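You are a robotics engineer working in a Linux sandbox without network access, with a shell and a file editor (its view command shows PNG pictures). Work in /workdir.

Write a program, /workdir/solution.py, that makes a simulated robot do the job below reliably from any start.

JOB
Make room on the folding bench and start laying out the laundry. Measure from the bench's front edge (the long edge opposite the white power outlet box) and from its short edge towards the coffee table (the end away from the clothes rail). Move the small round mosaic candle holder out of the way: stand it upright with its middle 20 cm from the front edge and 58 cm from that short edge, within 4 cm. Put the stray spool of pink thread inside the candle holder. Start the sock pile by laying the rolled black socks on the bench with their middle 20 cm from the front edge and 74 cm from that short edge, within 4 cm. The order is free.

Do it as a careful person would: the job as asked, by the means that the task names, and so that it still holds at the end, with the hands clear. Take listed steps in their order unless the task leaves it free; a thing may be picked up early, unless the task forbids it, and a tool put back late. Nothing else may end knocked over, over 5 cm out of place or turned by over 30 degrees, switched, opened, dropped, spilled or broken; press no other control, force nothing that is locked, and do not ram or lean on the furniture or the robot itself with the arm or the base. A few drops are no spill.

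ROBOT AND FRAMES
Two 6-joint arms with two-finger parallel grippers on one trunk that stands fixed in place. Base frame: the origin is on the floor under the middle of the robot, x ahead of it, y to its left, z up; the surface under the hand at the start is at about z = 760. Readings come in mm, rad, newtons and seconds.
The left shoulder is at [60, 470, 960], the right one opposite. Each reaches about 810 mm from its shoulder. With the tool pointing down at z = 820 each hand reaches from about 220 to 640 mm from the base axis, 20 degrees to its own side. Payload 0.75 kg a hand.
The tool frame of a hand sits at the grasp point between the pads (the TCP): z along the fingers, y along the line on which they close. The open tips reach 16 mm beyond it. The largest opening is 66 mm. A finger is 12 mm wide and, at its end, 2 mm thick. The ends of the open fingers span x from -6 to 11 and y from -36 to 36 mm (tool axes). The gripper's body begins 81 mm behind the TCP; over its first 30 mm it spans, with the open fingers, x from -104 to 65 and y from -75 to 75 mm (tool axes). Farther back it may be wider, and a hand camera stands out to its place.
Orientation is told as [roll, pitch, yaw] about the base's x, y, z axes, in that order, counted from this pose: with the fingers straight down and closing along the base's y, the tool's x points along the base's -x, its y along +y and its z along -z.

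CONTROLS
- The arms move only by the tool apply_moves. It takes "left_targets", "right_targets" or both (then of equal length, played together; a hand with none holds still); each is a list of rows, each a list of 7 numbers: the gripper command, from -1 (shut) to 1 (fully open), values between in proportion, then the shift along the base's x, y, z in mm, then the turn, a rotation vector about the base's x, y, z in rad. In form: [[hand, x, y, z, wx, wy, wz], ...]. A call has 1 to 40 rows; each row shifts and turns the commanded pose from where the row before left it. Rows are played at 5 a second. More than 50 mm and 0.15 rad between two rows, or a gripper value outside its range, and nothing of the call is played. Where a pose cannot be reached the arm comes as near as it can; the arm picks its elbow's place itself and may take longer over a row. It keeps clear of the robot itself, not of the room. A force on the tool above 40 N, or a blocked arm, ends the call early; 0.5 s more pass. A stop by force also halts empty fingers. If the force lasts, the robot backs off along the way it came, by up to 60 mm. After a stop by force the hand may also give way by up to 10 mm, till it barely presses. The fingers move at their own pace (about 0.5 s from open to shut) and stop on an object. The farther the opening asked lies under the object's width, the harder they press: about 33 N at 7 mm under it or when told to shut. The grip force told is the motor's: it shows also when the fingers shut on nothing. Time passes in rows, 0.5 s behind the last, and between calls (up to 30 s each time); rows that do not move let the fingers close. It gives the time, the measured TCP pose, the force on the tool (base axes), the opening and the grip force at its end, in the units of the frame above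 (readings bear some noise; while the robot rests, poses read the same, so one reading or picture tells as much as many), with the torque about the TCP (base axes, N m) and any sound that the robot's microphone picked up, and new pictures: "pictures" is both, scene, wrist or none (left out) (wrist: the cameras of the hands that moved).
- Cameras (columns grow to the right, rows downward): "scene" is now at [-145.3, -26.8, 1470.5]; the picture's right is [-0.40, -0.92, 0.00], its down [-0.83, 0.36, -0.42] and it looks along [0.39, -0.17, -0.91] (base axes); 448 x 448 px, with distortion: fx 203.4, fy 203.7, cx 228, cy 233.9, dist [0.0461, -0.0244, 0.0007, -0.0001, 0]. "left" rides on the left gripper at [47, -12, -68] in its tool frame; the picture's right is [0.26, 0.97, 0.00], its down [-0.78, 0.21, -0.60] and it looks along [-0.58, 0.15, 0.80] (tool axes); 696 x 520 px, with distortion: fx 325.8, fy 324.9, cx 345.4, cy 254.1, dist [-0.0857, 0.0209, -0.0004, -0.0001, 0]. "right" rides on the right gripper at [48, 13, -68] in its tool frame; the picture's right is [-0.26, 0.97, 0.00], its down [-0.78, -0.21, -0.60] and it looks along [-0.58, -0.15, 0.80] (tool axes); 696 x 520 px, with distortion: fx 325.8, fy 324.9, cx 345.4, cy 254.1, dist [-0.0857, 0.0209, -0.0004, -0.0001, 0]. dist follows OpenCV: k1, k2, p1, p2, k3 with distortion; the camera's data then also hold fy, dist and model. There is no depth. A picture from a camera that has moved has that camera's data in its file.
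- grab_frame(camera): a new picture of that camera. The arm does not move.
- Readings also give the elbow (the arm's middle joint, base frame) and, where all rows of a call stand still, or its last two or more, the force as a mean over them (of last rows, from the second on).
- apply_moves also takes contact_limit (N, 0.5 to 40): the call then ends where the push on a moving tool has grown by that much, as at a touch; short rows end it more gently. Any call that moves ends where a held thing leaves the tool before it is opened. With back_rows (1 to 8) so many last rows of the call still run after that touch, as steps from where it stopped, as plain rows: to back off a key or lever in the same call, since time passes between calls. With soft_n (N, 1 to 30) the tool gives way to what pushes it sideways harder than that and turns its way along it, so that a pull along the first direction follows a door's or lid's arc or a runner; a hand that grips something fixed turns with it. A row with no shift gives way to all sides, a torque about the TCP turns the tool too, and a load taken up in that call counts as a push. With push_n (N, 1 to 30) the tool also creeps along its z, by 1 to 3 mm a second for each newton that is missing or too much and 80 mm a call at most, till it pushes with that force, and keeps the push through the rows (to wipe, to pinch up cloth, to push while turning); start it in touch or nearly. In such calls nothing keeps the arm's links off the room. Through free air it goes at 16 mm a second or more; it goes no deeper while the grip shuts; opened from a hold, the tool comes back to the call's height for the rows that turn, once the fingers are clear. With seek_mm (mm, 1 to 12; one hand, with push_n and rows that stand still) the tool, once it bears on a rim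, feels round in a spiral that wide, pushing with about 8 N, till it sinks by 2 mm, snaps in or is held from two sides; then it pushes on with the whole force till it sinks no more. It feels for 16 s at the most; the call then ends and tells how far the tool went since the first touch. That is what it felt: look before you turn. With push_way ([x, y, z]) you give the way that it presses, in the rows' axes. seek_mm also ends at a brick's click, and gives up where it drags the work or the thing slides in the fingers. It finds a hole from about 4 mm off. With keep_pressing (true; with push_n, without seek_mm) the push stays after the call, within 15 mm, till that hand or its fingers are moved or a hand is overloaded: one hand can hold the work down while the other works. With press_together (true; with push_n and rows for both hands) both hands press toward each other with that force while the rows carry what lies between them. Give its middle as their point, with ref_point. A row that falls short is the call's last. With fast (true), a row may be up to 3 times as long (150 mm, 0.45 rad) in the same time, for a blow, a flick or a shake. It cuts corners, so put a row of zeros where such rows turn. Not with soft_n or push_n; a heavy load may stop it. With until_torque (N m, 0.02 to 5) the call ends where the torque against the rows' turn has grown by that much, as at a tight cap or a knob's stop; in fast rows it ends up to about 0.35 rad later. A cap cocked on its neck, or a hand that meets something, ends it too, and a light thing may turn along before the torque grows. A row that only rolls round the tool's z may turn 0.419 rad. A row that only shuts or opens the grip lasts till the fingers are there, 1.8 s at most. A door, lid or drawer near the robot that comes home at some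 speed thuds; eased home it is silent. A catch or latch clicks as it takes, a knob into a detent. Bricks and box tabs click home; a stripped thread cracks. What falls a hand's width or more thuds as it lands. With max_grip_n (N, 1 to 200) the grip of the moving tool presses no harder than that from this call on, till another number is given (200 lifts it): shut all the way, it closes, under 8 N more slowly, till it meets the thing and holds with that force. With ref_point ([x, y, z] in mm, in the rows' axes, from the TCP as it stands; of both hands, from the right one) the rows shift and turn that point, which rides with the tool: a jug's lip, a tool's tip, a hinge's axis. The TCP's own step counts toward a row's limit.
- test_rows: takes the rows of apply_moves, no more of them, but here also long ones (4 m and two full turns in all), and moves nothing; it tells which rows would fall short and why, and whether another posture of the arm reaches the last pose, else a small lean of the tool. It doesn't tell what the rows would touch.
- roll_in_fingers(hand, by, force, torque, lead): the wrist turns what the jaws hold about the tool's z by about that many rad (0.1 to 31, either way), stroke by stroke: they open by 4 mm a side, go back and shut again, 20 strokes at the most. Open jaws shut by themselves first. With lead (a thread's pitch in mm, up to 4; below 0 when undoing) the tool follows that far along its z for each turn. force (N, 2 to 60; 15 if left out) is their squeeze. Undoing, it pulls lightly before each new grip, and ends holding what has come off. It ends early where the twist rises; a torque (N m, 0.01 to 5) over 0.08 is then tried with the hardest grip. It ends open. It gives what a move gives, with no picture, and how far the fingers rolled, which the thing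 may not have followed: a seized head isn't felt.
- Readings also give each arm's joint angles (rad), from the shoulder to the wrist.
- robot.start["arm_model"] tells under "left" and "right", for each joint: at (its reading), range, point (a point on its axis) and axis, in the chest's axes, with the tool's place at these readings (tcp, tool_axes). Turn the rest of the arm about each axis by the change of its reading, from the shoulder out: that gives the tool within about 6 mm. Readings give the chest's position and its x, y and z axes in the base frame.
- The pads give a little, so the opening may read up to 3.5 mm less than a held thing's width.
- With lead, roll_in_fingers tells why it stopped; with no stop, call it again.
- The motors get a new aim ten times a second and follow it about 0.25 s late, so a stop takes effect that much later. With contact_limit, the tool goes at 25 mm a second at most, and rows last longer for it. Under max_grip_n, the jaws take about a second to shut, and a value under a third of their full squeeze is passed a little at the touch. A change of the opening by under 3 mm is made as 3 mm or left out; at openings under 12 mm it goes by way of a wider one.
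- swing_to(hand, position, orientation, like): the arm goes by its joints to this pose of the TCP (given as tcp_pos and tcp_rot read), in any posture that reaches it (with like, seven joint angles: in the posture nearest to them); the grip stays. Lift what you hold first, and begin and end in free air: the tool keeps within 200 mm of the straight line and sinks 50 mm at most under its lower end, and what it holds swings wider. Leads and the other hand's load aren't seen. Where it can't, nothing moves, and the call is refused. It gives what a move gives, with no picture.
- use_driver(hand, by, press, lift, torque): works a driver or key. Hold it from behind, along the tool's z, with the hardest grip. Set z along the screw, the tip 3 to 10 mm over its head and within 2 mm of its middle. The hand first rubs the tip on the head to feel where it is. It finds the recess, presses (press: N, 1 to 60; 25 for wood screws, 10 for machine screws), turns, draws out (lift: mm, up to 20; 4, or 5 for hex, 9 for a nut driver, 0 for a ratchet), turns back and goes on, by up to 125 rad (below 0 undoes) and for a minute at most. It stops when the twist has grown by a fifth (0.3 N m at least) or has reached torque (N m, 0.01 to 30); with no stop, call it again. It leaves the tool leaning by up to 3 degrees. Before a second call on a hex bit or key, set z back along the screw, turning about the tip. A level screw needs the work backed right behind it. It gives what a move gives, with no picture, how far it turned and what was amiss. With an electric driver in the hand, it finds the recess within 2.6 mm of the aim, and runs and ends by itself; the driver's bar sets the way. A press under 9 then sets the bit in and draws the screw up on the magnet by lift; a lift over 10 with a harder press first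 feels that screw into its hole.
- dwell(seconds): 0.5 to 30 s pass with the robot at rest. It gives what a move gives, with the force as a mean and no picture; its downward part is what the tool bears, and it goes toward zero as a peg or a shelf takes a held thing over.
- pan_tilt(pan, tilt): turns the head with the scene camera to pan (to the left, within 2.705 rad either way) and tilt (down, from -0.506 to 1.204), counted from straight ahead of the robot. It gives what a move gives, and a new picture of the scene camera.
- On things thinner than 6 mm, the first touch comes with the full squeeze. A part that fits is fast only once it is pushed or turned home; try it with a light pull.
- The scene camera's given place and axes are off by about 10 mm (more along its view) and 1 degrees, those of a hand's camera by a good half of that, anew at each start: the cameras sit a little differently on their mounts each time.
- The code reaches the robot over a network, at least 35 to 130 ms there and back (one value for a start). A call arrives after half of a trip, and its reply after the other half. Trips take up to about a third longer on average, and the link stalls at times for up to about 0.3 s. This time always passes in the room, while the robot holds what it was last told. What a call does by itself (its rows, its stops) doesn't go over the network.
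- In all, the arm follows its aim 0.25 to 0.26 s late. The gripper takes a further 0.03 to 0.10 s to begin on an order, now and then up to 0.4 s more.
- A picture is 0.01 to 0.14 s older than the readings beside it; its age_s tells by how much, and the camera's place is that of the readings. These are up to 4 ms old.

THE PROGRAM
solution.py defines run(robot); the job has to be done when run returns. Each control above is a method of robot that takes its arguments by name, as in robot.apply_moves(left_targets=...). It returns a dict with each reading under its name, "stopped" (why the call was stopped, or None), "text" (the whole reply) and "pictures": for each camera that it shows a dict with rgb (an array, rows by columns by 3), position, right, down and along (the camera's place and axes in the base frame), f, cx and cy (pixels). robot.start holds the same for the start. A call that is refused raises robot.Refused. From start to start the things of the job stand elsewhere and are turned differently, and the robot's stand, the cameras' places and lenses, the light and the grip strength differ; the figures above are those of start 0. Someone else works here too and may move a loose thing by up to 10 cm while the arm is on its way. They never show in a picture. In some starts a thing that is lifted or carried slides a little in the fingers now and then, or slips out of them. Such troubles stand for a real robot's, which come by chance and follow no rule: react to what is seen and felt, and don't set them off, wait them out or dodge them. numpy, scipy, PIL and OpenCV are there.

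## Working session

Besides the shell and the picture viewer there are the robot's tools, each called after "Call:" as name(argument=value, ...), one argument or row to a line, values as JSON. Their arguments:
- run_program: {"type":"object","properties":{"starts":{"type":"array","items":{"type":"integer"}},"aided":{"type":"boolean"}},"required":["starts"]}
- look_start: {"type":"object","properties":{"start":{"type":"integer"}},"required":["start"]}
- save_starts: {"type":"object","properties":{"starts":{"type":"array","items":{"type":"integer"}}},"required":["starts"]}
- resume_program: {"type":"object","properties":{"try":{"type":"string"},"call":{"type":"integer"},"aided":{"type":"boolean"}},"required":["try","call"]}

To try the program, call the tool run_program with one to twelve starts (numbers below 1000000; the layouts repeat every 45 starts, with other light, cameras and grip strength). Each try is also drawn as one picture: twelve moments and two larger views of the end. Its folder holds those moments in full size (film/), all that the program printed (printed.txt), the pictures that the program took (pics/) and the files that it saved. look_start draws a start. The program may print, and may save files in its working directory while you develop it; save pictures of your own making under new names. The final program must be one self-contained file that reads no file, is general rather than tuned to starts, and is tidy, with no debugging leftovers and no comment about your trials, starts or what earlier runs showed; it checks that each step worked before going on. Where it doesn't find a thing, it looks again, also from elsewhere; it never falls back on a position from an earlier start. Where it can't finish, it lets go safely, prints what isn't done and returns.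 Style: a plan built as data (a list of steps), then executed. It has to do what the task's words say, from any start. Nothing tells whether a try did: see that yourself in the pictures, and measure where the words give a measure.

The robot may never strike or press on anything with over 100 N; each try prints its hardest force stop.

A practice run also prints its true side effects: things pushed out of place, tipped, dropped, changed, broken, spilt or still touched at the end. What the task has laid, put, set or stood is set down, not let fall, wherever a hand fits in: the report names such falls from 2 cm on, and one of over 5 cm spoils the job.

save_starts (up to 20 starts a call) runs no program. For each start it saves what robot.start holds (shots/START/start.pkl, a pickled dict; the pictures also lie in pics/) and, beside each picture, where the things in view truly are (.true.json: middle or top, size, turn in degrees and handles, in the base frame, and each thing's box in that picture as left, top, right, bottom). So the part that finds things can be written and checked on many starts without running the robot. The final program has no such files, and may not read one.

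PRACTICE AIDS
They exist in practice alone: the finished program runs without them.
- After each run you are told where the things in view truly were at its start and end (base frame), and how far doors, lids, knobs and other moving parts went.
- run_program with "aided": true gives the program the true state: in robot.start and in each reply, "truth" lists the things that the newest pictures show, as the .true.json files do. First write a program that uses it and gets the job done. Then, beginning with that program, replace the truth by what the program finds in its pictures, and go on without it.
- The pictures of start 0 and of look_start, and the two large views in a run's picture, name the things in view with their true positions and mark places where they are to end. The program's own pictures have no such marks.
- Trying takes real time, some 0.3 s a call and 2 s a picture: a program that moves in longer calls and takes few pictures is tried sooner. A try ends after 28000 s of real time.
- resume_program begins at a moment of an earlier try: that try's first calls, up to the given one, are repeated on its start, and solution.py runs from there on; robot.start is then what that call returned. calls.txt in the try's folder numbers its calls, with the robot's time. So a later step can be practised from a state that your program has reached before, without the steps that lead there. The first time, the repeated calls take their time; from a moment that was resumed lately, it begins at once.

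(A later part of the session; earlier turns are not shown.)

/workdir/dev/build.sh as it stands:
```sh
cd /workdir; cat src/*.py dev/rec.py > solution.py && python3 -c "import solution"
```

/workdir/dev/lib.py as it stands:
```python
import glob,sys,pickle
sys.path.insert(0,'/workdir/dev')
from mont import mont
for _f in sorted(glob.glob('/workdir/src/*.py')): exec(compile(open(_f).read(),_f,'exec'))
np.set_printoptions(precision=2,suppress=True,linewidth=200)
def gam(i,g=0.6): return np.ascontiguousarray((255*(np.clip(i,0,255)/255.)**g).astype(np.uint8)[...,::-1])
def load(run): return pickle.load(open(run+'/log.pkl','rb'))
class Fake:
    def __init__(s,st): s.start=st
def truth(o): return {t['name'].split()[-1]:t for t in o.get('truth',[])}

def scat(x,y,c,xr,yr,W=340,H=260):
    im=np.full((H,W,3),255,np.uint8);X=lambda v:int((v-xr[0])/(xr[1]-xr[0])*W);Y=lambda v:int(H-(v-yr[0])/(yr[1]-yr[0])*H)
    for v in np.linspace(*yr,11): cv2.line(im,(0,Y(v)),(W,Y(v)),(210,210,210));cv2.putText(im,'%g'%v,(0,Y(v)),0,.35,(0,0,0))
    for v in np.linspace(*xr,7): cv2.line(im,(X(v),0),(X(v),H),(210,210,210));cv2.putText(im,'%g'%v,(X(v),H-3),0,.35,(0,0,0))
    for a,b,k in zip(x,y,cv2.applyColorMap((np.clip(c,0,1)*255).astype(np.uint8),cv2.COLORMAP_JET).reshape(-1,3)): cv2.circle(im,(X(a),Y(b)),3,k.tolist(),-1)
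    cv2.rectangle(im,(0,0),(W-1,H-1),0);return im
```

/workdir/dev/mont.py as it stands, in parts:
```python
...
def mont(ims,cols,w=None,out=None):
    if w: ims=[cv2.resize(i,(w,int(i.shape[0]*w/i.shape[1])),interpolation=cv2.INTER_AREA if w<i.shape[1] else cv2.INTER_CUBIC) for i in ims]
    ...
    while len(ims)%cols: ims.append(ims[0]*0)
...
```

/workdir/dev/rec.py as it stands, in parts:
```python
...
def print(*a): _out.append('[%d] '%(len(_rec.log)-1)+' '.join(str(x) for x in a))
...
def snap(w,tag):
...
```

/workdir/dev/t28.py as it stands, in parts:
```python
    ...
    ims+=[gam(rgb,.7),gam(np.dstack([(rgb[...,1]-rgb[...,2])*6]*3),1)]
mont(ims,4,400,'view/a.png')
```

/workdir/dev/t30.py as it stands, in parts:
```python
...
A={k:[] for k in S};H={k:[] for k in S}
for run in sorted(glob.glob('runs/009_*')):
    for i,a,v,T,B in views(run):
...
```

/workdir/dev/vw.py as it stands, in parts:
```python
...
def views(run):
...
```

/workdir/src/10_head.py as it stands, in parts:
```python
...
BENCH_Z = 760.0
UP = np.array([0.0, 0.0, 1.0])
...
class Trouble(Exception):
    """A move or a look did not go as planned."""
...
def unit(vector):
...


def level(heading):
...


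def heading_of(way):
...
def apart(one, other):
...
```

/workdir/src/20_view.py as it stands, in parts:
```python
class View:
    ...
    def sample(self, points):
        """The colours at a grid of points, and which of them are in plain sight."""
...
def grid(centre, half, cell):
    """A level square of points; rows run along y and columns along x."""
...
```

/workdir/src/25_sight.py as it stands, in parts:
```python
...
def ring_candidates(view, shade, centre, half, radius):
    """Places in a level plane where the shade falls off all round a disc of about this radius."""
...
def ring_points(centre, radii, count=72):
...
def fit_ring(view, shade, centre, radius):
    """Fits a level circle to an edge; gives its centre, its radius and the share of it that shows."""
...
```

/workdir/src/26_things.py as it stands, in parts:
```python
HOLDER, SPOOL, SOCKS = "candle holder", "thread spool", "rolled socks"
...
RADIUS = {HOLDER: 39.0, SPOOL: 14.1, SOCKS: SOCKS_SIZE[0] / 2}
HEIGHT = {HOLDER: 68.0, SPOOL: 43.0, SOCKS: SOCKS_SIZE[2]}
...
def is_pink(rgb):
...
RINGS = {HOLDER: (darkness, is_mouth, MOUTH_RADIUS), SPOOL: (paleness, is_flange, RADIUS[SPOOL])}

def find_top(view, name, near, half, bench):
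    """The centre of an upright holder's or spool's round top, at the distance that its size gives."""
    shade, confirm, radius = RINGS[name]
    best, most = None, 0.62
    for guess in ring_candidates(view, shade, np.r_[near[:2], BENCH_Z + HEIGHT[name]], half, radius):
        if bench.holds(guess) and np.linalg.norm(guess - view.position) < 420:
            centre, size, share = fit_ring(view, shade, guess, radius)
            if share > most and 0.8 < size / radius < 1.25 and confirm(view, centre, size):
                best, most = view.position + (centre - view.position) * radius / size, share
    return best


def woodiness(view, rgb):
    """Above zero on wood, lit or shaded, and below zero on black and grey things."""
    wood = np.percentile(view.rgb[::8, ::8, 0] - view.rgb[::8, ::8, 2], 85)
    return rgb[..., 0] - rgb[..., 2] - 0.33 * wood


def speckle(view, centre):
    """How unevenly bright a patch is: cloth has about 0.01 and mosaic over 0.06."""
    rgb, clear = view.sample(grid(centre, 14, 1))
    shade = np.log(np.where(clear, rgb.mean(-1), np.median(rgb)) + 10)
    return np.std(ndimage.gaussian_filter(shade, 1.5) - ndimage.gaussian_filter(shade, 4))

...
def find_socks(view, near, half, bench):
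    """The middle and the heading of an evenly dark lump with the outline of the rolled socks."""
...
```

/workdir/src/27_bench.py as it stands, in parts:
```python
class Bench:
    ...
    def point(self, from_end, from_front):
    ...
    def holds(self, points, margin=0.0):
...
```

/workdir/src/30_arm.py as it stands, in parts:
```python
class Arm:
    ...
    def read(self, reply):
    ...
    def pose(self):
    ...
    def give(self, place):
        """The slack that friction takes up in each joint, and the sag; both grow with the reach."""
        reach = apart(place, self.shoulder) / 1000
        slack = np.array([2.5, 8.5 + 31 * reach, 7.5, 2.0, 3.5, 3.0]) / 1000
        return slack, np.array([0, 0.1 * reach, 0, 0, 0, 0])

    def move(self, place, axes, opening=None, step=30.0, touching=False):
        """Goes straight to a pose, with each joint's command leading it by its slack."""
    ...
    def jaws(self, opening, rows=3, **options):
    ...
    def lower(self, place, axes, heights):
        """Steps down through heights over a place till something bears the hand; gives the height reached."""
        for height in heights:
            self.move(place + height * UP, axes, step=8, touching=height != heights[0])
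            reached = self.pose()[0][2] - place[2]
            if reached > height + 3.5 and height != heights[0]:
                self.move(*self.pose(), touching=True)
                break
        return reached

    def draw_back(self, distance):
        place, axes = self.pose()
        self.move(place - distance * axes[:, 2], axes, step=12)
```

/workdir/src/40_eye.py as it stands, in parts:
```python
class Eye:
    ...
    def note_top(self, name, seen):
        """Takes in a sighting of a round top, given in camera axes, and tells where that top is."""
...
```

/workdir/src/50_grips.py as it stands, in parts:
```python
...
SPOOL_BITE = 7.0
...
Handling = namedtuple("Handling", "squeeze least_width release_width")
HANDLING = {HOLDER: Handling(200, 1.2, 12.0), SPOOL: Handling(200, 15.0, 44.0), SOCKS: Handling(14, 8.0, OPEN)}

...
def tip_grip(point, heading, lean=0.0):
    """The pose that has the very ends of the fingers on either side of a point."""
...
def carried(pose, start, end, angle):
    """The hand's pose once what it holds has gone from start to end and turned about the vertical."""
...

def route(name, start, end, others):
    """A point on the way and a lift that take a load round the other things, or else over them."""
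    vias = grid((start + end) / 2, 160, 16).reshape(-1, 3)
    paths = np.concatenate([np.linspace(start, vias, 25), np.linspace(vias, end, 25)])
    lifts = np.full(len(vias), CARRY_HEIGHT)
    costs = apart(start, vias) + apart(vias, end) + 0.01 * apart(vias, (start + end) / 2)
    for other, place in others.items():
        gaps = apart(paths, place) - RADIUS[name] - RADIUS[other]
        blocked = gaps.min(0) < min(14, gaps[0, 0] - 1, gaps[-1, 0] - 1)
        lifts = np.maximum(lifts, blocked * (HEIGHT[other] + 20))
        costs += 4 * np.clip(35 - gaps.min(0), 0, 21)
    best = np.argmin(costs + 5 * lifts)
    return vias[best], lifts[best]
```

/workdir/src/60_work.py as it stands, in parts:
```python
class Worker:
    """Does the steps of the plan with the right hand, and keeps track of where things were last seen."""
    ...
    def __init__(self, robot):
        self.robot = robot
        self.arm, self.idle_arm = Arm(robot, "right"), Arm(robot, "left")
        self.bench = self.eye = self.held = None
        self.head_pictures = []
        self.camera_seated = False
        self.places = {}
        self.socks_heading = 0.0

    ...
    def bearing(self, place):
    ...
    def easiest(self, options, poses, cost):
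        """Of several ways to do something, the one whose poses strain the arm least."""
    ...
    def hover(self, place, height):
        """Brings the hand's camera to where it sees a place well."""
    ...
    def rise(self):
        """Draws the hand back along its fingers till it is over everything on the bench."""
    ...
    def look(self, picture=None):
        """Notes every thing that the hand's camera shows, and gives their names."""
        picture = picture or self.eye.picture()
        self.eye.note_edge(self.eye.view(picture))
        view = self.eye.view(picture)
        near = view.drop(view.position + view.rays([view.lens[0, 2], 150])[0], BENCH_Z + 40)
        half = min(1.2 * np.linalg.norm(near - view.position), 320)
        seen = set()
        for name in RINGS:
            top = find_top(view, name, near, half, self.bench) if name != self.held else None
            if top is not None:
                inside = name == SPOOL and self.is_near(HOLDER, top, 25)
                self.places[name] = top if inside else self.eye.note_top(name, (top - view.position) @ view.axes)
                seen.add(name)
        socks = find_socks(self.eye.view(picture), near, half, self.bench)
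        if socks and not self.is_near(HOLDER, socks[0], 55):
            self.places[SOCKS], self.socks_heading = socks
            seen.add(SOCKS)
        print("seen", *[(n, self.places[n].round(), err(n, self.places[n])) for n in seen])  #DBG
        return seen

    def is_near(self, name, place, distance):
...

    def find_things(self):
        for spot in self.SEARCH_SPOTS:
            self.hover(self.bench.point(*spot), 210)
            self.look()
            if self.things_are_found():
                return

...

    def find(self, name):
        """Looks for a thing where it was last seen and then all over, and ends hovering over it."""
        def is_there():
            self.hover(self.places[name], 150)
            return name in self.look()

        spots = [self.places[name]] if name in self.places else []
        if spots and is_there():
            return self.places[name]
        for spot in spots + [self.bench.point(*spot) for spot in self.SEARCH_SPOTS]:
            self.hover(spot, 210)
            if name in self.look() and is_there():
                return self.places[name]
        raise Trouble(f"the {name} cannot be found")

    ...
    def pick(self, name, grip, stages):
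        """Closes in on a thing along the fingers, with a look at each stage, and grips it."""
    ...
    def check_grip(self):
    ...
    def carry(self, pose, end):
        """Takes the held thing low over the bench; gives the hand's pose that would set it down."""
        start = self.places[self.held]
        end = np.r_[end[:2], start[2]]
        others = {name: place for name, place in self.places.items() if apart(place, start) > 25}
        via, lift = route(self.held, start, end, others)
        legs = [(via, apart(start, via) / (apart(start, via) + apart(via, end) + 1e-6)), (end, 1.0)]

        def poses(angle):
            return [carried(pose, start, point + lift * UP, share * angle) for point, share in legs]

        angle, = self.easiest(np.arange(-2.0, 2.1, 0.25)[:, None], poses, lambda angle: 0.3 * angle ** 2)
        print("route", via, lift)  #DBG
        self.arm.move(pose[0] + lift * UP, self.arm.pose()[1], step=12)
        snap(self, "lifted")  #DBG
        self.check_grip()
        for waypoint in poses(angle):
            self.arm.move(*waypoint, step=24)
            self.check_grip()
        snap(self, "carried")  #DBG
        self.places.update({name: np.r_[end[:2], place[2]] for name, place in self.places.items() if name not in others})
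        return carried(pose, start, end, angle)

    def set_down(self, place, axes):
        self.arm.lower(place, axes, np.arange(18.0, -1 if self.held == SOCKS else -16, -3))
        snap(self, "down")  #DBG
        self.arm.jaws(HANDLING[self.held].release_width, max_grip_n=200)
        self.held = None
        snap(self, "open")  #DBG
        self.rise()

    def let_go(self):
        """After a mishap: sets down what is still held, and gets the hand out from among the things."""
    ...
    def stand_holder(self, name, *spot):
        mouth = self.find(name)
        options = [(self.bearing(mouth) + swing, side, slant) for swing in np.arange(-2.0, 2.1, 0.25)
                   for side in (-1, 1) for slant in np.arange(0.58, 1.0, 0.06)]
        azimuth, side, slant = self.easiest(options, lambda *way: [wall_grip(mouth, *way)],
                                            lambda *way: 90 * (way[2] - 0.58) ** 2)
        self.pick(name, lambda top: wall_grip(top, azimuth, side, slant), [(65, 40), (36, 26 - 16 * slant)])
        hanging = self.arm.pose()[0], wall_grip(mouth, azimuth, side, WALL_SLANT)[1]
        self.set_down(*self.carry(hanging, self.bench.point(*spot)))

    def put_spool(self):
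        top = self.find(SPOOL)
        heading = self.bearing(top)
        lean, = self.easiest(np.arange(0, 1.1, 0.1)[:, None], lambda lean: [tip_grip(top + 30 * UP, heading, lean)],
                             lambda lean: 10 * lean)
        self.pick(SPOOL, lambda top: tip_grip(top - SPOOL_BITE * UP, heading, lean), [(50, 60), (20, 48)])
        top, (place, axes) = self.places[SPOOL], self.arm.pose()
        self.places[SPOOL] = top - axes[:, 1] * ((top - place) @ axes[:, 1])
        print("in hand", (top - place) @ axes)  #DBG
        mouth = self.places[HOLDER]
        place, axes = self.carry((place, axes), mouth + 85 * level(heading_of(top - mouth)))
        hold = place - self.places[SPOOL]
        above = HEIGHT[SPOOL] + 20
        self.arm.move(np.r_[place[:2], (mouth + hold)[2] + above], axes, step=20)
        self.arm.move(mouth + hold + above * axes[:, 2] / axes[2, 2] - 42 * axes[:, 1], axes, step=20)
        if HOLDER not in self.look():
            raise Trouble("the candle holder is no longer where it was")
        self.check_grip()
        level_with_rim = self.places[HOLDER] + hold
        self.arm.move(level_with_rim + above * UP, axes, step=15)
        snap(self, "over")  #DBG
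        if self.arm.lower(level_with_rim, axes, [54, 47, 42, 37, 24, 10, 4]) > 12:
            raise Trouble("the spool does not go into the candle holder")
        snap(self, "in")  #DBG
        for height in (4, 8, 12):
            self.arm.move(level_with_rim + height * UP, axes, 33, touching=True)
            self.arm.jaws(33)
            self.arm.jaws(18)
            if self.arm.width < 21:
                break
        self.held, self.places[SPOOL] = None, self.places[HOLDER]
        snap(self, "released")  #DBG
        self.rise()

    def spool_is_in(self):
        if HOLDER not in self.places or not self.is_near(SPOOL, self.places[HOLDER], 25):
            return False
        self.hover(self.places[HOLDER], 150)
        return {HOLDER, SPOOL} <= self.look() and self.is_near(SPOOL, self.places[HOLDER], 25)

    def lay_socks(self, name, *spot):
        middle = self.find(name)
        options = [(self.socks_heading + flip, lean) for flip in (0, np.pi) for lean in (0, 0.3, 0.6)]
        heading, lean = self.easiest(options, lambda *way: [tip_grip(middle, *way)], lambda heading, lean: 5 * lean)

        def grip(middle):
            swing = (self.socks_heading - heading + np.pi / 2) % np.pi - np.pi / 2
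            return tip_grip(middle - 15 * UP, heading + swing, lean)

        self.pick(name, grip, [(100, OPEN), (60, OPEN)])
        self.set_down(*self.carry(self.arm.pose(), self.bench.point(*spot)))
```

```bash
cd /workdir && cat > dev/t32.py <<'E'
from vw import *
A={0:[],1:[]}
for run in sorted(glob.glob('runs/009_*')):
    n={0:0,1:0};last=None
    for i,a,v,T,B in views(run):
        if 'holder' not in T or 'spool' not in T or T['holder']['tilt']>5 or a.width<60: continue
        c=np.array(T['holder']['centre']);c[2]=828
        m=find_top(v,HOLDER,c,30,B)
        if m is None or np.linalg.norm(m-v.position)>215: continue
        k=int(apart(c,np.array(T['spool']['centre']))<25)
        if n[k]>=2 or (last is not None and apart(last,v.position)<5 and n[k]): continue
        n[k]+=1;last=v.position
        im=gam(v.sample(grid(m,26,.35))[0],.6);cv2.putText(im,run[14:]+':%d %.2f'%(i,unit(v.position-m)[2]),(2,12),0,.45,(0,255,0));A[k].append(im)
print(len(A[0]),len(A[1]))
mont(A[0][:20]+A[1],10,150,'view/a.png')
E
python3 dev/t32.py
```

```text
21 18
```

View /workdir/view/a.png

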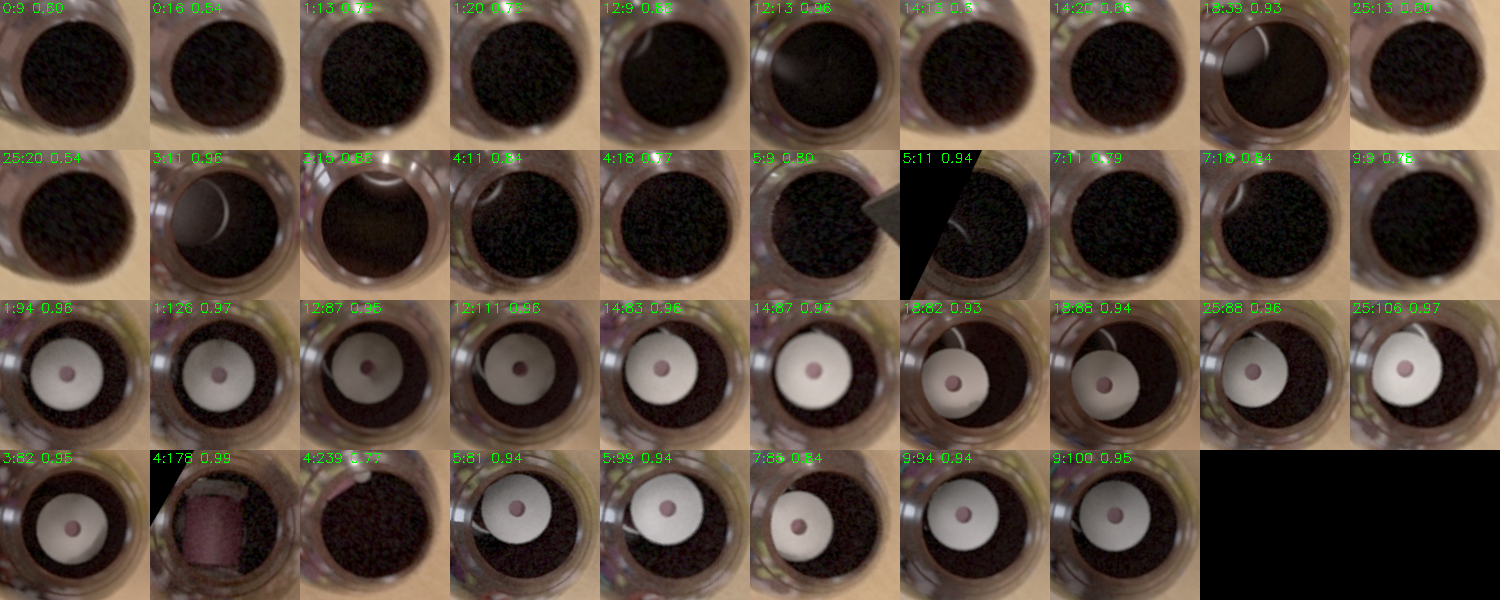

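```bash
cd /workdir && cat > dev/t33.py <<'E'
from vw import *
A={0:[],1:[]}
for run in sorted(glob.glob(sys.argv[1])):
    for i,a,v,T,B in views(run):
        if 'holder' not in T or 'spool' not in T or T['holder']['tilt']>5 or a.width<60: continue
        c=np.array(T['holder']['centre']);c[2]=828
        if unit(v.position-c)[2]<.88 or np.linalg.norm(c-v.position)>215: continue
        m=find_top(v,HOLDER,c,30,B)
        if m is None: continue
        k=int(apart(c,np.array(T['spool']['centre']))<25)
        P=grid(m,17,1);rgb=v.sample(P)[0];rgb=ndimage.gaussian_filter(rgb,(1,1,0))[apart(P,m)<17]
        rim=np.median(v.sample(ring_points(m,np.linspace(22,30,5)))[0].reshape(-1,3),0)
        wood=np.percentile(v.rgb[::8,::8,2],75)
        A[k].append([int(run[14:]),i,np.percentile(rgb[:,2],75)/rim[2],np.percentile(rgb[:,2],75)/wood,np.mean(is_pink(rgb)),np.mean(is_pink(3*rgb)),unit(v.position-m)[2]])
for k in A:
    x=np.array(A[k]);print(k,len(x));print(x[np.argsort(x[:,2]*(2*k-1))[:14]])
E
python3 dev/t33.py 'runs/009_*'
```

```text
0 20
[[ 4.   74.    1.17  0.42  0.    0.01  0.96]
 [ 1.   60.    1.12  0.46  0.    0.01  0.96]
 [25.   54.    0.75  0.29  0.    0.    0.96]
 [14.   49.    0.63  0.26  0.    0.01  0.95]
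 [ 3.   11.    0.28  0.11  0.    0.05  0.96]
 [ 5.   11.    0.12  0.02  0.    0.    0.94]
 [ 9.   60.    0.1   0.04  0.    0.    0.94]
 [ 5.   13.    0.1   0.04  0.    0.    0.95]
 [ 5.   47.    0.09  0.04  0.    0.    0.94]
 [ 9.   11.    0.08  0.03  0.    0.02  0.98]
 [ 5.   20.    0.08  0.03  0.    0.    0.94]
 [12.   34.    0.06  0.02  0.    0.    0.96]
 [12.   27.    0.06  0.02  0.    0.    0.96]
 [ 3.   42.    0.05  0.02  0.    0.    0.94]]
1 194
[[  4.   293.     0.45   0.16   0.06   0.29   0.93]
 [  4.   178.     0.79   0.19   0.22   0.61   0.99]
 [  4.   198.     0.88   0.2    0.22   0.59   0.99]
 [ 12.   185.     0.89   0.3    0.     0.02   0.95]
 [ 12.   161.     0.91   0.32   0.     0.02   0.95]
 [ 12.    87.     0.95   0.33   0.     0.02   0.95]
 [ 12.    89.     0.96   0.34   0.     0.02   0.95]
 [ 12.   191.     1.03   0.36   0.     0.02   0.95]
 [ 12.   145.     1.04   0.36   0.     0.01   0.96]
 [ 12.   135.     1.06   0.38   0.     0.02   0.95]
 [ 12.   137.     1.06   0.37   0.     0.02   0.95]
 [ 12.   167.     1.09   0.37   0.     0.02   0.96]
 [ 12.   187.     1.09   0.38   0.     0.02   0.95]
 [ 12.   111.     1.11   0.38   0.     0.02   0.96]]
```

```bash
cd /workdir && cat >> src/26_things.py <<'E'
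E
python3 - <<'E'
p='/workdir/dev/t33.py'
s=open(p).read()
a=s.index("        P=grid(m,17");b=s.index("for k in A:")
s=s[:a]+'''        P=grid(m,24,.5);rgb=ndimage.gaussian_filter(v.sample(P)[0],(2,2,0));ins=apart(P,m)<17
        g=rgb[...,1]+5;ring=np.abs(np.hypot(*np.mgrid[-12:13,-12:13])-11)<1
        r=(ndimage.minimum_filter(g,footprint=ring)/g)[apart(P,m)<14].max()
        A[k].append([int(run[14:]),i,r,np.mean(is_pink(rgb[ins])),np.mean(is_pink(2*rgb[ins])),unit(v.position-m)[2]])
        if (k==0 and rgb[ins].mean()>20) or (k and r<1.3):
            im=gam(v.sample(grid(m,26,.35))[0],.6);cv2.putText(im,run[14:]+':%d %.2f'%(i,r),(2,12),0,.45,(0,255,0));ims.append(im)
'''+s[b:]+"mont(ims[:20],10,150,'view/a.png')\n"
s=s.replace("A={0:[],1:[]}","A={0:[],1:[]};ims=[]")
open(p,'w').write(s)
E
python3 dev/t33.py 'runs/009_*'
```

```text
0 20
[[12.   41.    1.13  0.    0.    0.95]
 [ 5.   20.    1.12  0.    0.    0.94]
 [14.   49.    1.12  0.    0.    0.95]
 [ 3.   11.    1.1   0.    0.    0.96]
 [ 5.   11.    1.1   0.    0.    0.94]
 [12.   27.    1.1   0.    0.    0.96]
 [ 5.   47.    1.1   0.    0.    0.94]
 [ 1.   60.    1.09  0.    0.    0.96]
 [18.   39.    1.09  0.    0.    0.93]
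 [ 4.   74.    1.08  0.    0.    0.96]
 [ 5.   13.    1.06  0.    0.    0.95]
 [25.   54.    1.06  0.    0.    0.96]
 [12.   20.    1.06  0.    0.    0.95]
 [ 9.   15.    1.05  0.    0.    0.96]]
1 194
[[  4.   198.     1.03   0.22   0.53   0.99]
 [  4.   178.     1.05   0.22   0.54   0.99]
 [  4.   253.     1.07   0.44   0.5    0.97]
 [  5.   185.     1.08   0.     0.     0.93]
 [  4.   293.     1.18   0.06   0.24   0.93]
 [ 14.   187.     1.23   0.     0.     0.95]
 [  9.   224.     1.25   0.     0.     0.94]
 [ 14.   109.     1.26   0.     0.     0.95]
 [  5.   133.     1.27   0.     0.     0.94]
 [ 25.    94.     1.27   0.     0.     0.96]
 [ 14.   161.     1.28   0.     0.     0.96]
 [ 25.   146.     1.28   0.     0.     0.96]
 [  1.   126.     1.3    0.     0.     0.97]
 [  5.   211.     1.3    0.     0.     0.94]]
```

View /workdir/view/a.png

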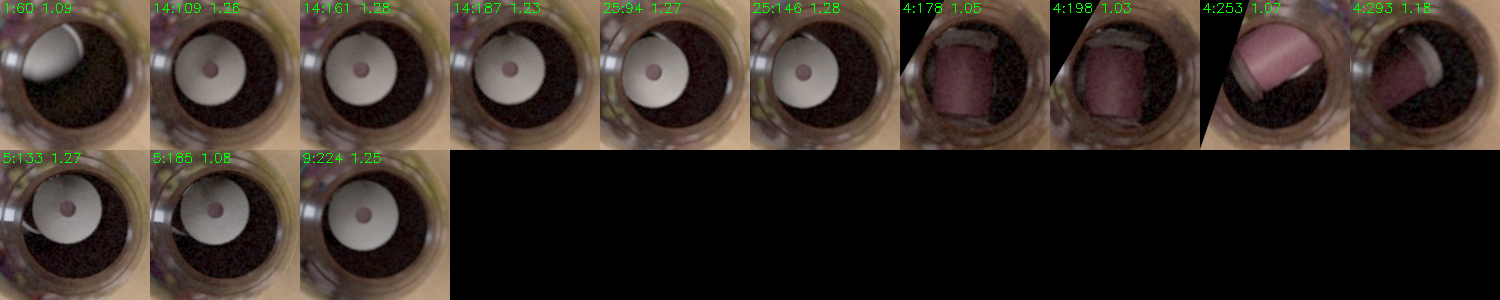

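```bash
cd /workdir && sed -i 's/g=rgb\[...,1\]+5;/g=rgb[...,1]+15;/; s/ndimage.minimum_filter(g,footprint=ring)/ndimage.percentile_filter(g,25,footprint=ring)/; s/\[:14\]\])/[:7]])/' dev/t33.py && python3 dev/t33.py 'runs/009_*'
```

```text
0 20
[[ 3.   11.    1.16  0.    0.    0.96]
 [ 5.   13.    1.14  0.    0.    0.95]
 [ 1.   60.    1.1   0.    0.    0.96]
 [ 5.   20.    1.09  0.    0.    0.94]
 [12.   41.    1.09  0.    0.    0.95]
 [12.   20.    1.08  0.    0.    0.95]
 [14.   49.    1.08  0.    0.    0.95]]
1 194
[[  4.   253.     1.16   0.44   0.5    0.97]
 [  4.   178.     1.18   0.22   0.54   0.99]
 [  4.   198.     1.21   0.22   0.53   0.99]
 [  4.   293.     1.21   0.06   0.24   0.93]
 [  9.   224.     1.42   0.     0.     0.94]
 [ 25.   140.     1.42   0.     0.     0.96]
 [ 14.   187.     1.43   0.     0.     0.95]]
```

```bash
cd /workdir && python3 - <<'E'
def edit(p,*pairs):
    s=open(p).read()
    for a,b in pairs:
        if isinstance(a,tuple):
            i=s.index(a[0]);j=s.index(a[1],i) if a[1] else len(s);s=s[:i]+b+s[j:]
        else:
            assert s.count(a)==1,(p,a,s.count(a));s=s.replace(a,b)
    open(p,'w').write(s)
open('dev/ed.py','w').write('''def edit(p,*pairs):
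    p='/workdir/src/'+p;s=open(p).read()
    for a,b in pairs:
        if isinstance(a,tuple):
            i=s.index(a[0]);j=s.index(a[1],i) if a[1] else len(s);s=s[:i]+b+s[j:]
        else:
            assert s.count(a)==1,(p,a,s.count(a));s=s.replace(a,b)
    open(p,'w').write(s)
''')
edit('src/26_things.py',(('def find_top','def woodiness'),'''def find_top(view, name, near, half, bench):
    """The centre of an upright holder's or spool's round top, how large it seems and the share that shows."""
    shade, confirm, radius = RINGS[name]
    found = []
    for guess in ring_candidates(view, shade, np.r_[near[:2], BENCH_Z + HEIGHT[name]], half, radius):
        distance = np.linalg.norm(guess - view.position)
        if bench.holds(guess) and distance < 420:
            centre, size, share = fit_ring(view, shade, guess, radius)
            if share > (0.42 if distance < 150 else 0.62) and 0.8 < size / radius < 1.25 and confirm(view, centre, size):
                found.append((centre, size / radius, share))
    return max(found, key=lambda top: top[2], default=None)


def shows_spool(view, mouth):
    """Whether the holder's mouth shows pink thread, or the dark dot in the middle of the spool's top."""
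    points = grid(mouth, 24, 0.5)
    rgb = ndimage.gaussian_filter(view.sample(points)[0], (2, 2, 0))
    shade, ring = rgb[..., 1] + 15, np.abs(np.hypot(*np.mgrid[-12:13, -12:13]) - 11) < 1
    dots = ndimage.percentile_filter(shade, 25, footprint=ring) > 1.28 * shade
    return dots[apart(points, mouth) < 14].any() or is_pink(2 * rgb[apart(points, mouth) < 17]).mean() > 0.08


'''))
edit('src/30_arm.py',
('slack = np.array([2.5, 8.5 + 31 * reach, 7.5, 2.0, 3.5, 3.0]) / 1000','slack = np.array([2.2, 7.2 + 26.5 * reach, 6.5, 1.8, 3.0, 2.6]) / 1000'),
(('        for height in heights:','    def draw_back'),'''        reached, touching = self.pose()[0][2] - place[2], False
        for height in heights:
            if height < reached - 1.5:
                self.move(place + height * UP, axes, step=8, touching=touching)
                reached = self.pose()[0][2] - place[2]
                if touching and reached - height > 3.5 + np.clip(0.4 * reached, 0, 4):
                    self.move(*self.pose(), touching=True)
                    break
                touching = True
        return reached

'''))
edit('src/50_grips.py',('Handling(200, 1.2, 12.0)','Handling(200, 1.2, 9.0)'),
('def route(','''def free_spot(name, goal, others):
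    """The place close to a goal that leaves room between a thing and the others."""
    spots = grid(goal, 12, 4).reshape(-1, 3)
    gaps = np.full(len(spots), 25.0)
    for other, place in others.items():
        gaps = np.minimum(gaps, apart(spots, place) - RADIUS[name] - RADIUS[other])
    if gaps.max() < 4:
        raise Trouble(f"the place for the {name} is taken")
    return spots[np.argmax(gaps - 0.3 * apart(spots, goal))]


def route('''))
edit('src/60_work.py',
('self.bench = self.eye = self.held = None','self.bench = self.eye = self.view = self.held = None'),
(('        seen = set()\n','        if socks and'),'''        seen = set()
        for name in RINGS:
            top = name != self.held and find_top(view, name, near, half, self.bench)
            if top and (name == HOLDER or not self.is_near(HOLDER, top[0], 40)):
                centre, scale, share = top
                sight = (centre - view.position) @ view.axes / scale
                self.places[name] = self.eye.note_top(name, sight) if share > 0.7 else centre
                view = self.eye.view(picture)
                seen.add(name)
        self.view = view
        socks = find_socks(view, near, half, self.bench)
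'''),
('    def find_things(self):','''    def others(self, name):
        return {other: place for other, place in self.places.items() if other != name}

    def find_things(self):'''),
(('        others = {name: place for name','        legs ='),'''        via, lift = route(self.held, start, end, self.others(self.held))
'''),
(('        self.places.update({name','        return carried(pose, start, end, angle)'),'''        self.places[self.held] = end
'''),
('np.arange(18.0, -1 if','np.arange(14.0, -2 if'),
('''        mouth = self.find(name)
''','''        mouth = self.find(name)
        goal = free_spot(name, self.bench.point(*spot), self.others(name))
'''),
('self.carry(hanging, self.bench.point(*spot))','self.carry(hanging, goal)'),
('''        middle = self.find(name)
''','''        middle = self.find(name)
        goal = free_spot(name, self.bench.point(*spot), self.others(name))
'''),
('self.carry(self.arm.pose(), self.bench.point(*spot))','self.carry(self.arm.pose(), goal)'),
(('    def put_spool','    def lay_socks'),'''    def put_spool(self):
        top, mouth = self.find(SPOOL), self.places[HOLDER]
        heading = self.bearing(top)
        lean, = self.easiest(np.arange(0, 1.1, 0.1)[:, None],
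                             lambda lean: [tip_grip(place + 30 * UP, self.bearing(place), lean) for place in (top, mouth)],
                             lambda lean: 10 * lean)
        self.pick(SPOOL, lambda top: tip_grip(top - SPOOL_BITE * UP, heading, lean), [(50, 60), (20, 48)])
        top, (place, axes) = self.places[SPOOL], self.arm.pose()
        self.places[SPOOL] = top - axes[:, 1] * ((top - place) @ axes[:, 1])
        print("in hand", (top - place) @ axes)  #DBG
        mouth = self.places[HOLDER]
        place, axes = self.carry((place, axes), mouth + 85 * level(heading_of(top - mouth)))
        hold = place - self.places[SPOOL]
        above = HEIGHT[SPOOL] + 20
        self.arm.move(np.r_[place[:2], (mouth + hold)[2] + above], axes, step=20)
        self.arm.move(mouth + hold + above * axes[:, 2] / axes[2, 2] - 42 * axes[:, 1], axes, step=20)
        if HOLDER not in self.look():
            raise Trouble("the candle holder is no longer where it was")
        self.check_grip()
        level_with_rim = self.places[HOLDER] + hold
        self.arm.move(level_with_rim + above * UP, axes, step=15)
        snap(self, "over")  #DBG
        tips_clear = SPOOL_BITE + 3 + 5 * np.sin(lean)
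        if self.arm.lower(level_with_rim, axes, [52, 42, 32, 20, tips_clear]) > tips_clear + 10:
            raise Trouble("the spool does not go into the candle holder")
        snap(self, "in")  #DBG
        for height in tips_clear + np.array([0, 5, 10]):
            self.arm.move(level_with_rim + height * UP, axes, touching=True)
            self.arm.jaws(32)
            self.arm.jaws(18)
            if self.arm.width < 21:
                break
        self.held = None
        del self.places[SPOOL]
        snap(self, "released")  #DBG
        self.rise()

    def spool_is_in(self):
        mouth = self.find(HOLDER)
        return shows_spool(self.view, mouth)

'''))
open('src/70_plan.py','w').write('''

Step = namedtuple("Step", "words act check arguments attempts needs")

CLEAR = Step("take the hands away", Worker.clear_hands, Worker.hands_are_clear, (), 2, None)
MEASURE = Step("measure the bench", Worker.measure_bench, Worker.bench_is_measured, (), 3, None)
CALIBRATE = Step("calibrate the hand camera", Worker.seat_camera, Worker.camera_is_seated, (), 2, MEASURE)
JOB = [
    Step("stand the candle holder in its place", Worker.stand_holder, Worker.is_at, (HOLDER, 580, 200), 4, CALIBRATE),
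    Step("put the spool into the candle holder", Worker.put_spool, Worker.spool_is_in, (), 4, CALIBRATE),
    Step("lay the socks in their place", Worker.lay_socks, Worker.is_at, (SOCKS, 740, 200), 4, CALIBRATE),
]
# A step whose check holds is passed over, so the second round only mends what is undone or was disturbed.
PLAN = [CLEAR, MEASURE, CALIBRATE, *JOB, *JOB, CLEAR]


def carry_out(worker, step):
    """Does a step over till its check holds, and tells whether it does."""
    for attempt in range(step.attempts + 1):
        try:
            worker.let_go()
            if step.check(worker, *step.arguments):
                return True
            if attempt < step.attempts:
                print("STEP", step.words)  #DBG
                step.act(worker, *step.arguments)
        except (Trouble, worker.robot.Refused) as trouble:
            print(f"While trying to {step.words}: {trouble}")
    return False


def run(robot):
    worker, done = Worker(robot), {}
    for step in PLAN:
        done[step] = (step.needs is None or done[step.needs]) and carry_out(worker, step)
    undone = [step.words for step in done if not done[step]]
    print("Not done: " + "; ".join(undone) if undone else "All done.")
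''')
edit('src/60_work.py',(('    def find_things(self):','    def find(self, name)'),'''    def survey(self):
        """Looks over the bench till each of the things has been seen."""
        for spot in self.SEARCH_SPOTS:
            self.hover(self.bench.point(*spot), 210)
            self.look()
            if self.all_are_seen():
                return

    def all_are_seen(self):
        return len(self.places) == len(HANDLING)

'''))
edit('src/70_plan.py',('JOB = [','SURVEY = Step("see all three things", Worker.survey, Worker.all_are_seen, (), 1, CALIBRATE)\nJOB = ['),('CALIBRATE, *JOB','CALIBRATE, SURVEY, *JOB'))
E
sh dev/build.sh
```

```text
(no output)
```

Call:
run_program(
  starts=[0,2,4,6,7,8,10,11,12,13,15,17],
  aided=true,
)

```text
start 0: the program ran to its end; ended at 135 s after 108 calls; force stops 0; side effects: none; picture: runs/010_start0/film.png
truly, at the start (base frame, mm): mosaic candle holder middle [562.0, 15.0, 794.0], turned -37.0 degrees; front of the bench top [318.0, -177.0, 760.0], turned -135.0 degrees; thread spool middle [486.0, -204.0, 781.0], turned -32.0 degrees; rolled socks middle [304.0, -130.0, 781.0]; washcloth middle [443.0, -426.0, 766.0], its own corners [[452.0, -259.0, 763.0], [277.0, -497.0, 763.0], [311.0, -464.0, 769.0], [544.0, -292.0, 763.0]], 59% lying open
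truly, at the end (base frame, mm): mosaic candle holder middle [312.0, -281.0, 794.0], turned -84.0 degrees; front of the bench top [318.0, -177.0, 760.0], turned -135.0 degrees; thread spool middle [312.0, -280.0, 786.0], turned -32.0 degrees; rolled socks middle [425.0, -167.0, 781.0]; washcloth middle [443.0, -426.0, 766.0], its own corners [[452.0, -259.0, 763.0], [277.0, -497.0, 763.0], [311.0, -464.0, 769.0], [544.0, -292.0, 763.0]], 59% lying open

start 2: the program ran to its end; ended at 121 s after 104 calls; force stops 0; side effects: none; picture: runs/010_start2/film.png
truly, at the start (base frame, mm): mosaic candle holder middle [295.0, -71.0, 794.0], turned 104.0 degrees; front of the bench top [283.0, -212.0, 760.0], turned -135.0 degrees; thread spool middle [460.0, -236.0, 781.0], turned 63.0 degrees; rolled socks middle [269.0, -166.0, 781.0]; washcloth middle [407.0, -461.0, 766.0], its own corners [[417.0, -295.0, 763.0], [242.0, -533.0, 763.0], [276.0, -499.0, 769.0], [509.0, -327.0, 763.0]], 59% lying open
truly, at the end (base frame, mm): mosaic candle holder middle [281.0, -316.0, 794.0], turned 103.0 degrees; front of the bench top [283.0, -212.0, 760.0], turned -135.0 degrees; thread spool middle [281.0, -318.0, 786.0], turned 66.0 degrees; rolled socks middle [399.0, -200.0, 781.0]; washcloth middle [407.0, -461.0, 766.0], its own corners [[417.0, -295.0, 763.0], [242.0, -533.0, 763.0], [276.0, -499.0, 769.0], [509.0, -327.0, 763.0]], 59% lying open

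start 4: the program ran to its end; ended at 130 s after 104 calls; force stops 0; side effects: none; picture: runs/010_start4/film.png
truly, at the start (base frame, mm): mosaic candle holder middle [436.0, 2.0, 794.0], turned 16.0 degrees; front of the bench top [247.0, -247.0, 760.0], turned -135.0 degrees; thread spool middle [536.0, -158.0, 781.0], turned 84.0 degrees; rolled socks middle [234.0, -201.0, 781.0]; washcloth middle [372.0, -497.0, 766.0], its own corners [[381.0, -330.0, 763.0], [207.0, -568.0, 763.0], [240.0, -535.0, 769.0], [474.0, -363.0, 763.0]], 59% lying open
truly, at the end (base frame, mm): mosaic candle holder middle [254.0, -359.0, 794.0], turned -60.0 degrees; front of the bench top [247.0, -247.0, 760.0], turned -135.0 degrees; thread spool middle [255.0, -358.0, 786.0], turned 98.0 degrees; rolled socks middle [359.0, -237.0, 781.0]; washcloth middle [372.0, -497.0, 766.0], its own corners [[381.0, -330.0, 763.0], [207.0, -568.0, 763.0], [240.0, -535.0, 769.0], [474.0, -363.0, 763.0]], 59% lying open

start 6: the program ran to its end; ended at 133 s after 112 calls; force stops 1, the hardest at 40 N; side effects: none; picture: runs/010_start6/film.png
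truly, at the start (base frame, mm): mosaic candle holder middle [433.0, -123.0, 794.0], turned 70.0 degrees; front of the bench top [318.0, -177.0, 760.0], turned -135.0 degrees; thread spool middle [552.0, -165.0, 781.0], turned -106.0 degrees; rolled socks middle [304.0, -130.0, 781.0]; washcloth middle [443.0, -426.0, 766.0], its own corners [[452.0, -259.0, 763.0], [277.0, -497.0, 763.0], [311.0, -464.0, 769.0], [544.0, -292.0, 763.0]], 59% lying open
truly, at the end (base frame, mm): mosaic candle holder middle [311.0, -286.0, 794.0], turned 54.0 degrees; front of the bench top [318.0, -177.0, 760.0], turned -135.0 degrees; thread spool middle [310.0, -284.0, 786.0], turned -148.0 degrees; rolled socks middle [421.0, -172.0, 781.0]; washcloth middle [443.0, -426.0, 766.0], its own corners [[452.0, -259.0, 763.0], [277.0, -497.0, 763.0], [311.0, -464.0, 769.0], [544.0, -292.0, 763.0]], 59% lying open

start 7: the program ran to its end; ended at 134 s after 109 calls; force stops 0; side effects: none; picture: runs/010_start7/film.png
truly, at the start (base frame, mm): mosaic candle holder middle [515.0, -86.0, 794.0], turned 8.0 degrees; front of the bench top [389.0, -177.0, 760.0], turned -135.0 degrees; thread spool middle [636.0, -149.0, 781.0], turned 20.0 degrees; rolled socks middle [375.0, -130.0, 781.0]; washcloth middle [513.0, -426.0, 766.0], its own corners [[523.0, -259.0, 763.0], [348.0, -497.0, 763.0], [382.0, -464.0, 769.0], [615.0, -292.0, 763.0]], 59% lying open
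truly, at the end (base frame, mm): mosaic candle holder middle [388.0, -275.0, 794.0], turned -49.0 degrees; front of the bench top [389.0, -177.0, 760.0], turned -135.0 degrees; thread spool middle [389.0, -269.0, 786.0], turned 14.0 degrees; rolled socks middle [502.0, -167.0, 781.0]; washcloth middle [513.0, -426.0, 766.0], its own corners [[523.0, -259.0, 763.0], [348.0, -497.0, 763.0], [382.0, -464.0, 769.0], [615.0, -292.0, 763.0]], 59% lying open

start 8: the program ran to its end; ended at 139 s after 110 calls; force stops 0; side effects: none; picture: runs/010_start8/film.png
truly, at the start (base frame, mm): mosaic candle holder middle [542.0, -11.0, 794.0], turned 99.0 degrees; front of the bench top [318.0, -177.0, 760.0], turned -135.0 degrees; thread spool middle [508.0, -192.0, 781.0], turned 136.0 degrees; rolled socks middle [304.0, -130.0, 781.0]; washcloth middle [443.0, -426.0, 766.0], its own corners [[452.0, -259.0, 763.0], [277.0, -497.0, 763.0], [311.0, -464.0, 769.0], [544.0, -292.0, 763.0]], 59% lying open
truly, at the end (base frame, mm): mosaic candle holder middle [322.0, -267.0, 794.0], turned 126.0 degrees; front of the bench top [318.0, -177.0, 760.0], turned -135.0 degrees; thread spool middle [324.0, -268.0, 786.0], turned 136.0 degrees; rolled socks middle [436.0, -161.0, 781.0]; washcloth middle [443.0, -426.0, 766.0], its own corners [[452.0, -259.0, 763.0], [277.0, -497.0, 763.0], [311.0, -464.0, 769.0], [544.0, -292.0, 763.0]], 59% lying open

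start 10: the program ran to its end; ended at 143 s after 118 calls; force stops 0; side effects: none; picture: runs/010_start10/film.png
truly, at the start (base frame, mm): mosaic candle holder middle [426.0, -2.0, 794.0], turned -145.0 degrees; front of the bench top [283.0, -212.0, 760.0], turned -135.0 degrees; thread spool middle [547.0, -150.0, 781.0], turned 33.0 degrees; rolled socks middle [269.0, -166.0, 781.0]; washcloth middle [407.0, -461.0, 766.0], its own corners [[417.0, -295.0, 763.0], [242.0, -533.0, 763.0], [276.0, -499.0, 769.0], [509.0, -327.0, 763.0]], 59% lying open
truly, at the end (base frame, mm): mosaic candle holder middle [274.0, -312.0, 794.0], turned -102.0 degrees; front of the bench top [283.0, -212.0, 760.0], turned -135.0 degrees; thread spool middle [277.0, -311.0, 786.0], turned -18.0 degrees; rolled socks middle [392.0, -202.0, 781.0]; washcloth middle [407.0, -461.0, 766.0], its own corners [[417.0, -295.0, 763.0], [242.0, -533.0, 763.0], [276.0, -499.0, 769.0], [509.0, -327.0, 763.0]], 59% lying open

start 11: the program ran to its end; ended at 132 s after 106 calls; force stops 0; side effects: none; picture: runs/010_start11/film.png
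truly, at the start (base frame, mm): mosaic candle holder middle [449.0, 26.0, 794.0], turned 137.0 degrees; front of the bench top [283.0, -212.0, 760.0], turned -135.0 degrees; thread spool middle [470.0, -221.0, 781.0], turned 156.0 degrees; rolled socks middle [269.0, -166.0, 781.0]; washcloth middle [407.0, -461.0, 766.0], its own corners [[416.0, -295.0, 763.0], [242.0, -533.0, 763.0], [276.0, -499.0, 769.0], [509.0, -328.0, 763.0]], 59% lying open
truly, at the end (base frame, mm): mosaic candle holder middle [264.0, -315.0, 794.0], turned -180.0 degrees; front of the bench top [283.0, -212.0, 760.0], turned -135.0 degrees; thread spool middle [263.0, -319.0, 786.0], turned 152.0 degrees; rolled socks middle [386.0, -209.0, 781.0]; washcloth middle [407.0, -461.0, 766.0], its own corners [[416.0, -295.0, 763.0], [242.0, -533.0, 763.0], [276.0, -499.0, 769.0], [509.0, -328.0, 763.0]], 59% lying open

start 12: the program ran to its end; ended at 123 s after 105 calls; force stops 0; side effects: none; picture: runs/010_start12/film.png
truly, at the start (base frame, mm): mosaic candle holder middle [383.0, -103.0, 794.0], turned 74.0 degrees; front of the bench top [318.0, -177.0, 760.0], turned -135.0 degrees; thread spool middle [548.0, -180.0, 781.0], turned 55.0 degrees; rolled socks middle [304.0, -130.0, 781.0]; washcloth middle [443.0, -426.0, 766.0], its own corners [[452.0, -259.0, 763.0], [277.0, -497.0, 763.0], [311.0, -464.0, 769.0], [544.0, -292.0, 763.0]], 59% lying open
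truly, at the end (base frame, mm): mosaic candle holder middle [321.0, -283.0, 794.0], turned 57.0 degrees; front of the bench top [318.0, -177.0, 760.0], turned -135.0 degrees; thread spool middle [324.0, -282.0, 786.0], turned 57.0 degrees; rolled socks middle [429.0, -169.0, 781.0]; washcloth middle [443.0, -426.0, 766.0], its own corners [[452.0, -259.0, 763.0], [277.0, -497.0, 763.0], [311.0, -464.0, 769.0], [544.0, -292.0, 763.0]], 59% lying open

start 13: the program ran to its end; ended at 120 s after 103 calls; force stops 0; side effects: none; picture: runs/010_start13/film.png
truly, at the start (base frame, mm): mosaic candle holder middle [409.0, -127.0, 794.0], turned -128.0 degrees; front of the bench top [354.0, -212.0, 760.0], turned -135.0 degrees; thread spool middle [589.0, -176.0, 781.0], turned 179.0 degrees; rolled socks middle [340.0, -166.0, 781.0]; washcloth middle [478.0, -461.0, 766.0], its own corners [[487.0, -295.0, 763.0], [313.0, -533.0, 763.0], [346.0, -499.0, 769.0], [580.0, -328.0, 763.0]], 59% lying open
truly, at the end (base frame, mm): mosaic candle holder middle [353.0, -313.0, 794.0], turned -128.0 degrees; front of the bench top [354.0, -212.0, 760.0], turned -135.0 degrees; thread spool middle [351.0, -315.0, 786.0], turned -172.0 degrees; rolled socks middle [469.0, -211.0, 781.0]; washcloth middle [478.0, -461.0, 766.0], its own corners [[487.0, -295.0, 763.0], [313.0, -533.0, 763.0], [346.0, -499.0, 769.0], [580.0, -328.0, 763.0]], 59% lying open

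start 15: the program ran to its end; ended at 125 s after 106 calls; force stops 0; side effects: none; picture: runs/010_start15/film.png
truly, at the start (base frame, mm): mosaic candle holder middle [422.0, -131.0, 794.0], turned -169.0 degrees; front of the bench top [318.0, -177.0, 760.0], turned -135.0 degrees; thread spool middle [539.0, -157.0, 781.0], turned 66.0 degrees; rolled socks middle [304.0, -130.0, 781.0]; washcloth middle [443.0, -426.0, 766.0], its own corners [[452.0, -259.0, 763.0], [277.0, -497.0, 763.0], [311.0, -464.0, 769.0], [544.0, -292.0, 763.0]], 59% lying open
truly, at the end (base frame, mm): mosaic candle holder middle [310.0, -275.0, 794.0], turned 177.0 degrees; front of the bench top [318.0, -177.0, 760.0], turned -135.0 degrees; thread spool middle [315.0, -280.0, 786.0], turned 62.0 degrees; rolled socks middle [430.0, -165.0, 781.0]; washcloth middle [443.0, -426.0, 766.0], its own corners [[452.0, -259.0, 763.0], [277.0, -497.0, 763.0], [311.0, -464.0, 769.0], [544.0, -292.0, 763.0]], 59% lying open

start 17: the program ran to its end; ended at 232 s after 164 calls; force stops 0; side effects: none; picture: runs/010_start17/film.png
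truly, at the start (base frame, mm): mosaic candle holder middle [491.0, -56.0, 794.0], turned -137.0 degrees; front of the bench top [248.0, -247.0, 760.0], turned -135.0 degrees; thread spool middle [561.0, -114.0, 781.0], turned -8.0 degrees; rolled socks middle [234.0, -201.0, 781.0]; washcloth middle [372.0, -497.0, 766.0], its own corners [[381.0, -330.0, 763.0], [207.0, -568.0, 763.0], [240.0, -535.0, 769.0], [474.0, -363.0, 763.0]], 59% lying open
truly, at the end (base frame, mm): mosaic candle holder middle [246.0, -347.0, 794.0], turned -118.0 degrees; front of the bench top [248.0, -247.0, 760.0], turned -135.0 degrees; thread spool middle [246.0, -347.0, 780.0], turned -18.0 degrees; rolled socks middle [234.0, -201.0, 781.0]; washcloth middle [372.0, -497.0, 766.0], its own corners [[381.0, -330.0, 763.0], [207.0, -568.0, 763.0], [240.0, -535.0, 769.0], [474.0, -363.0, 763.0]], 59% lying open
```

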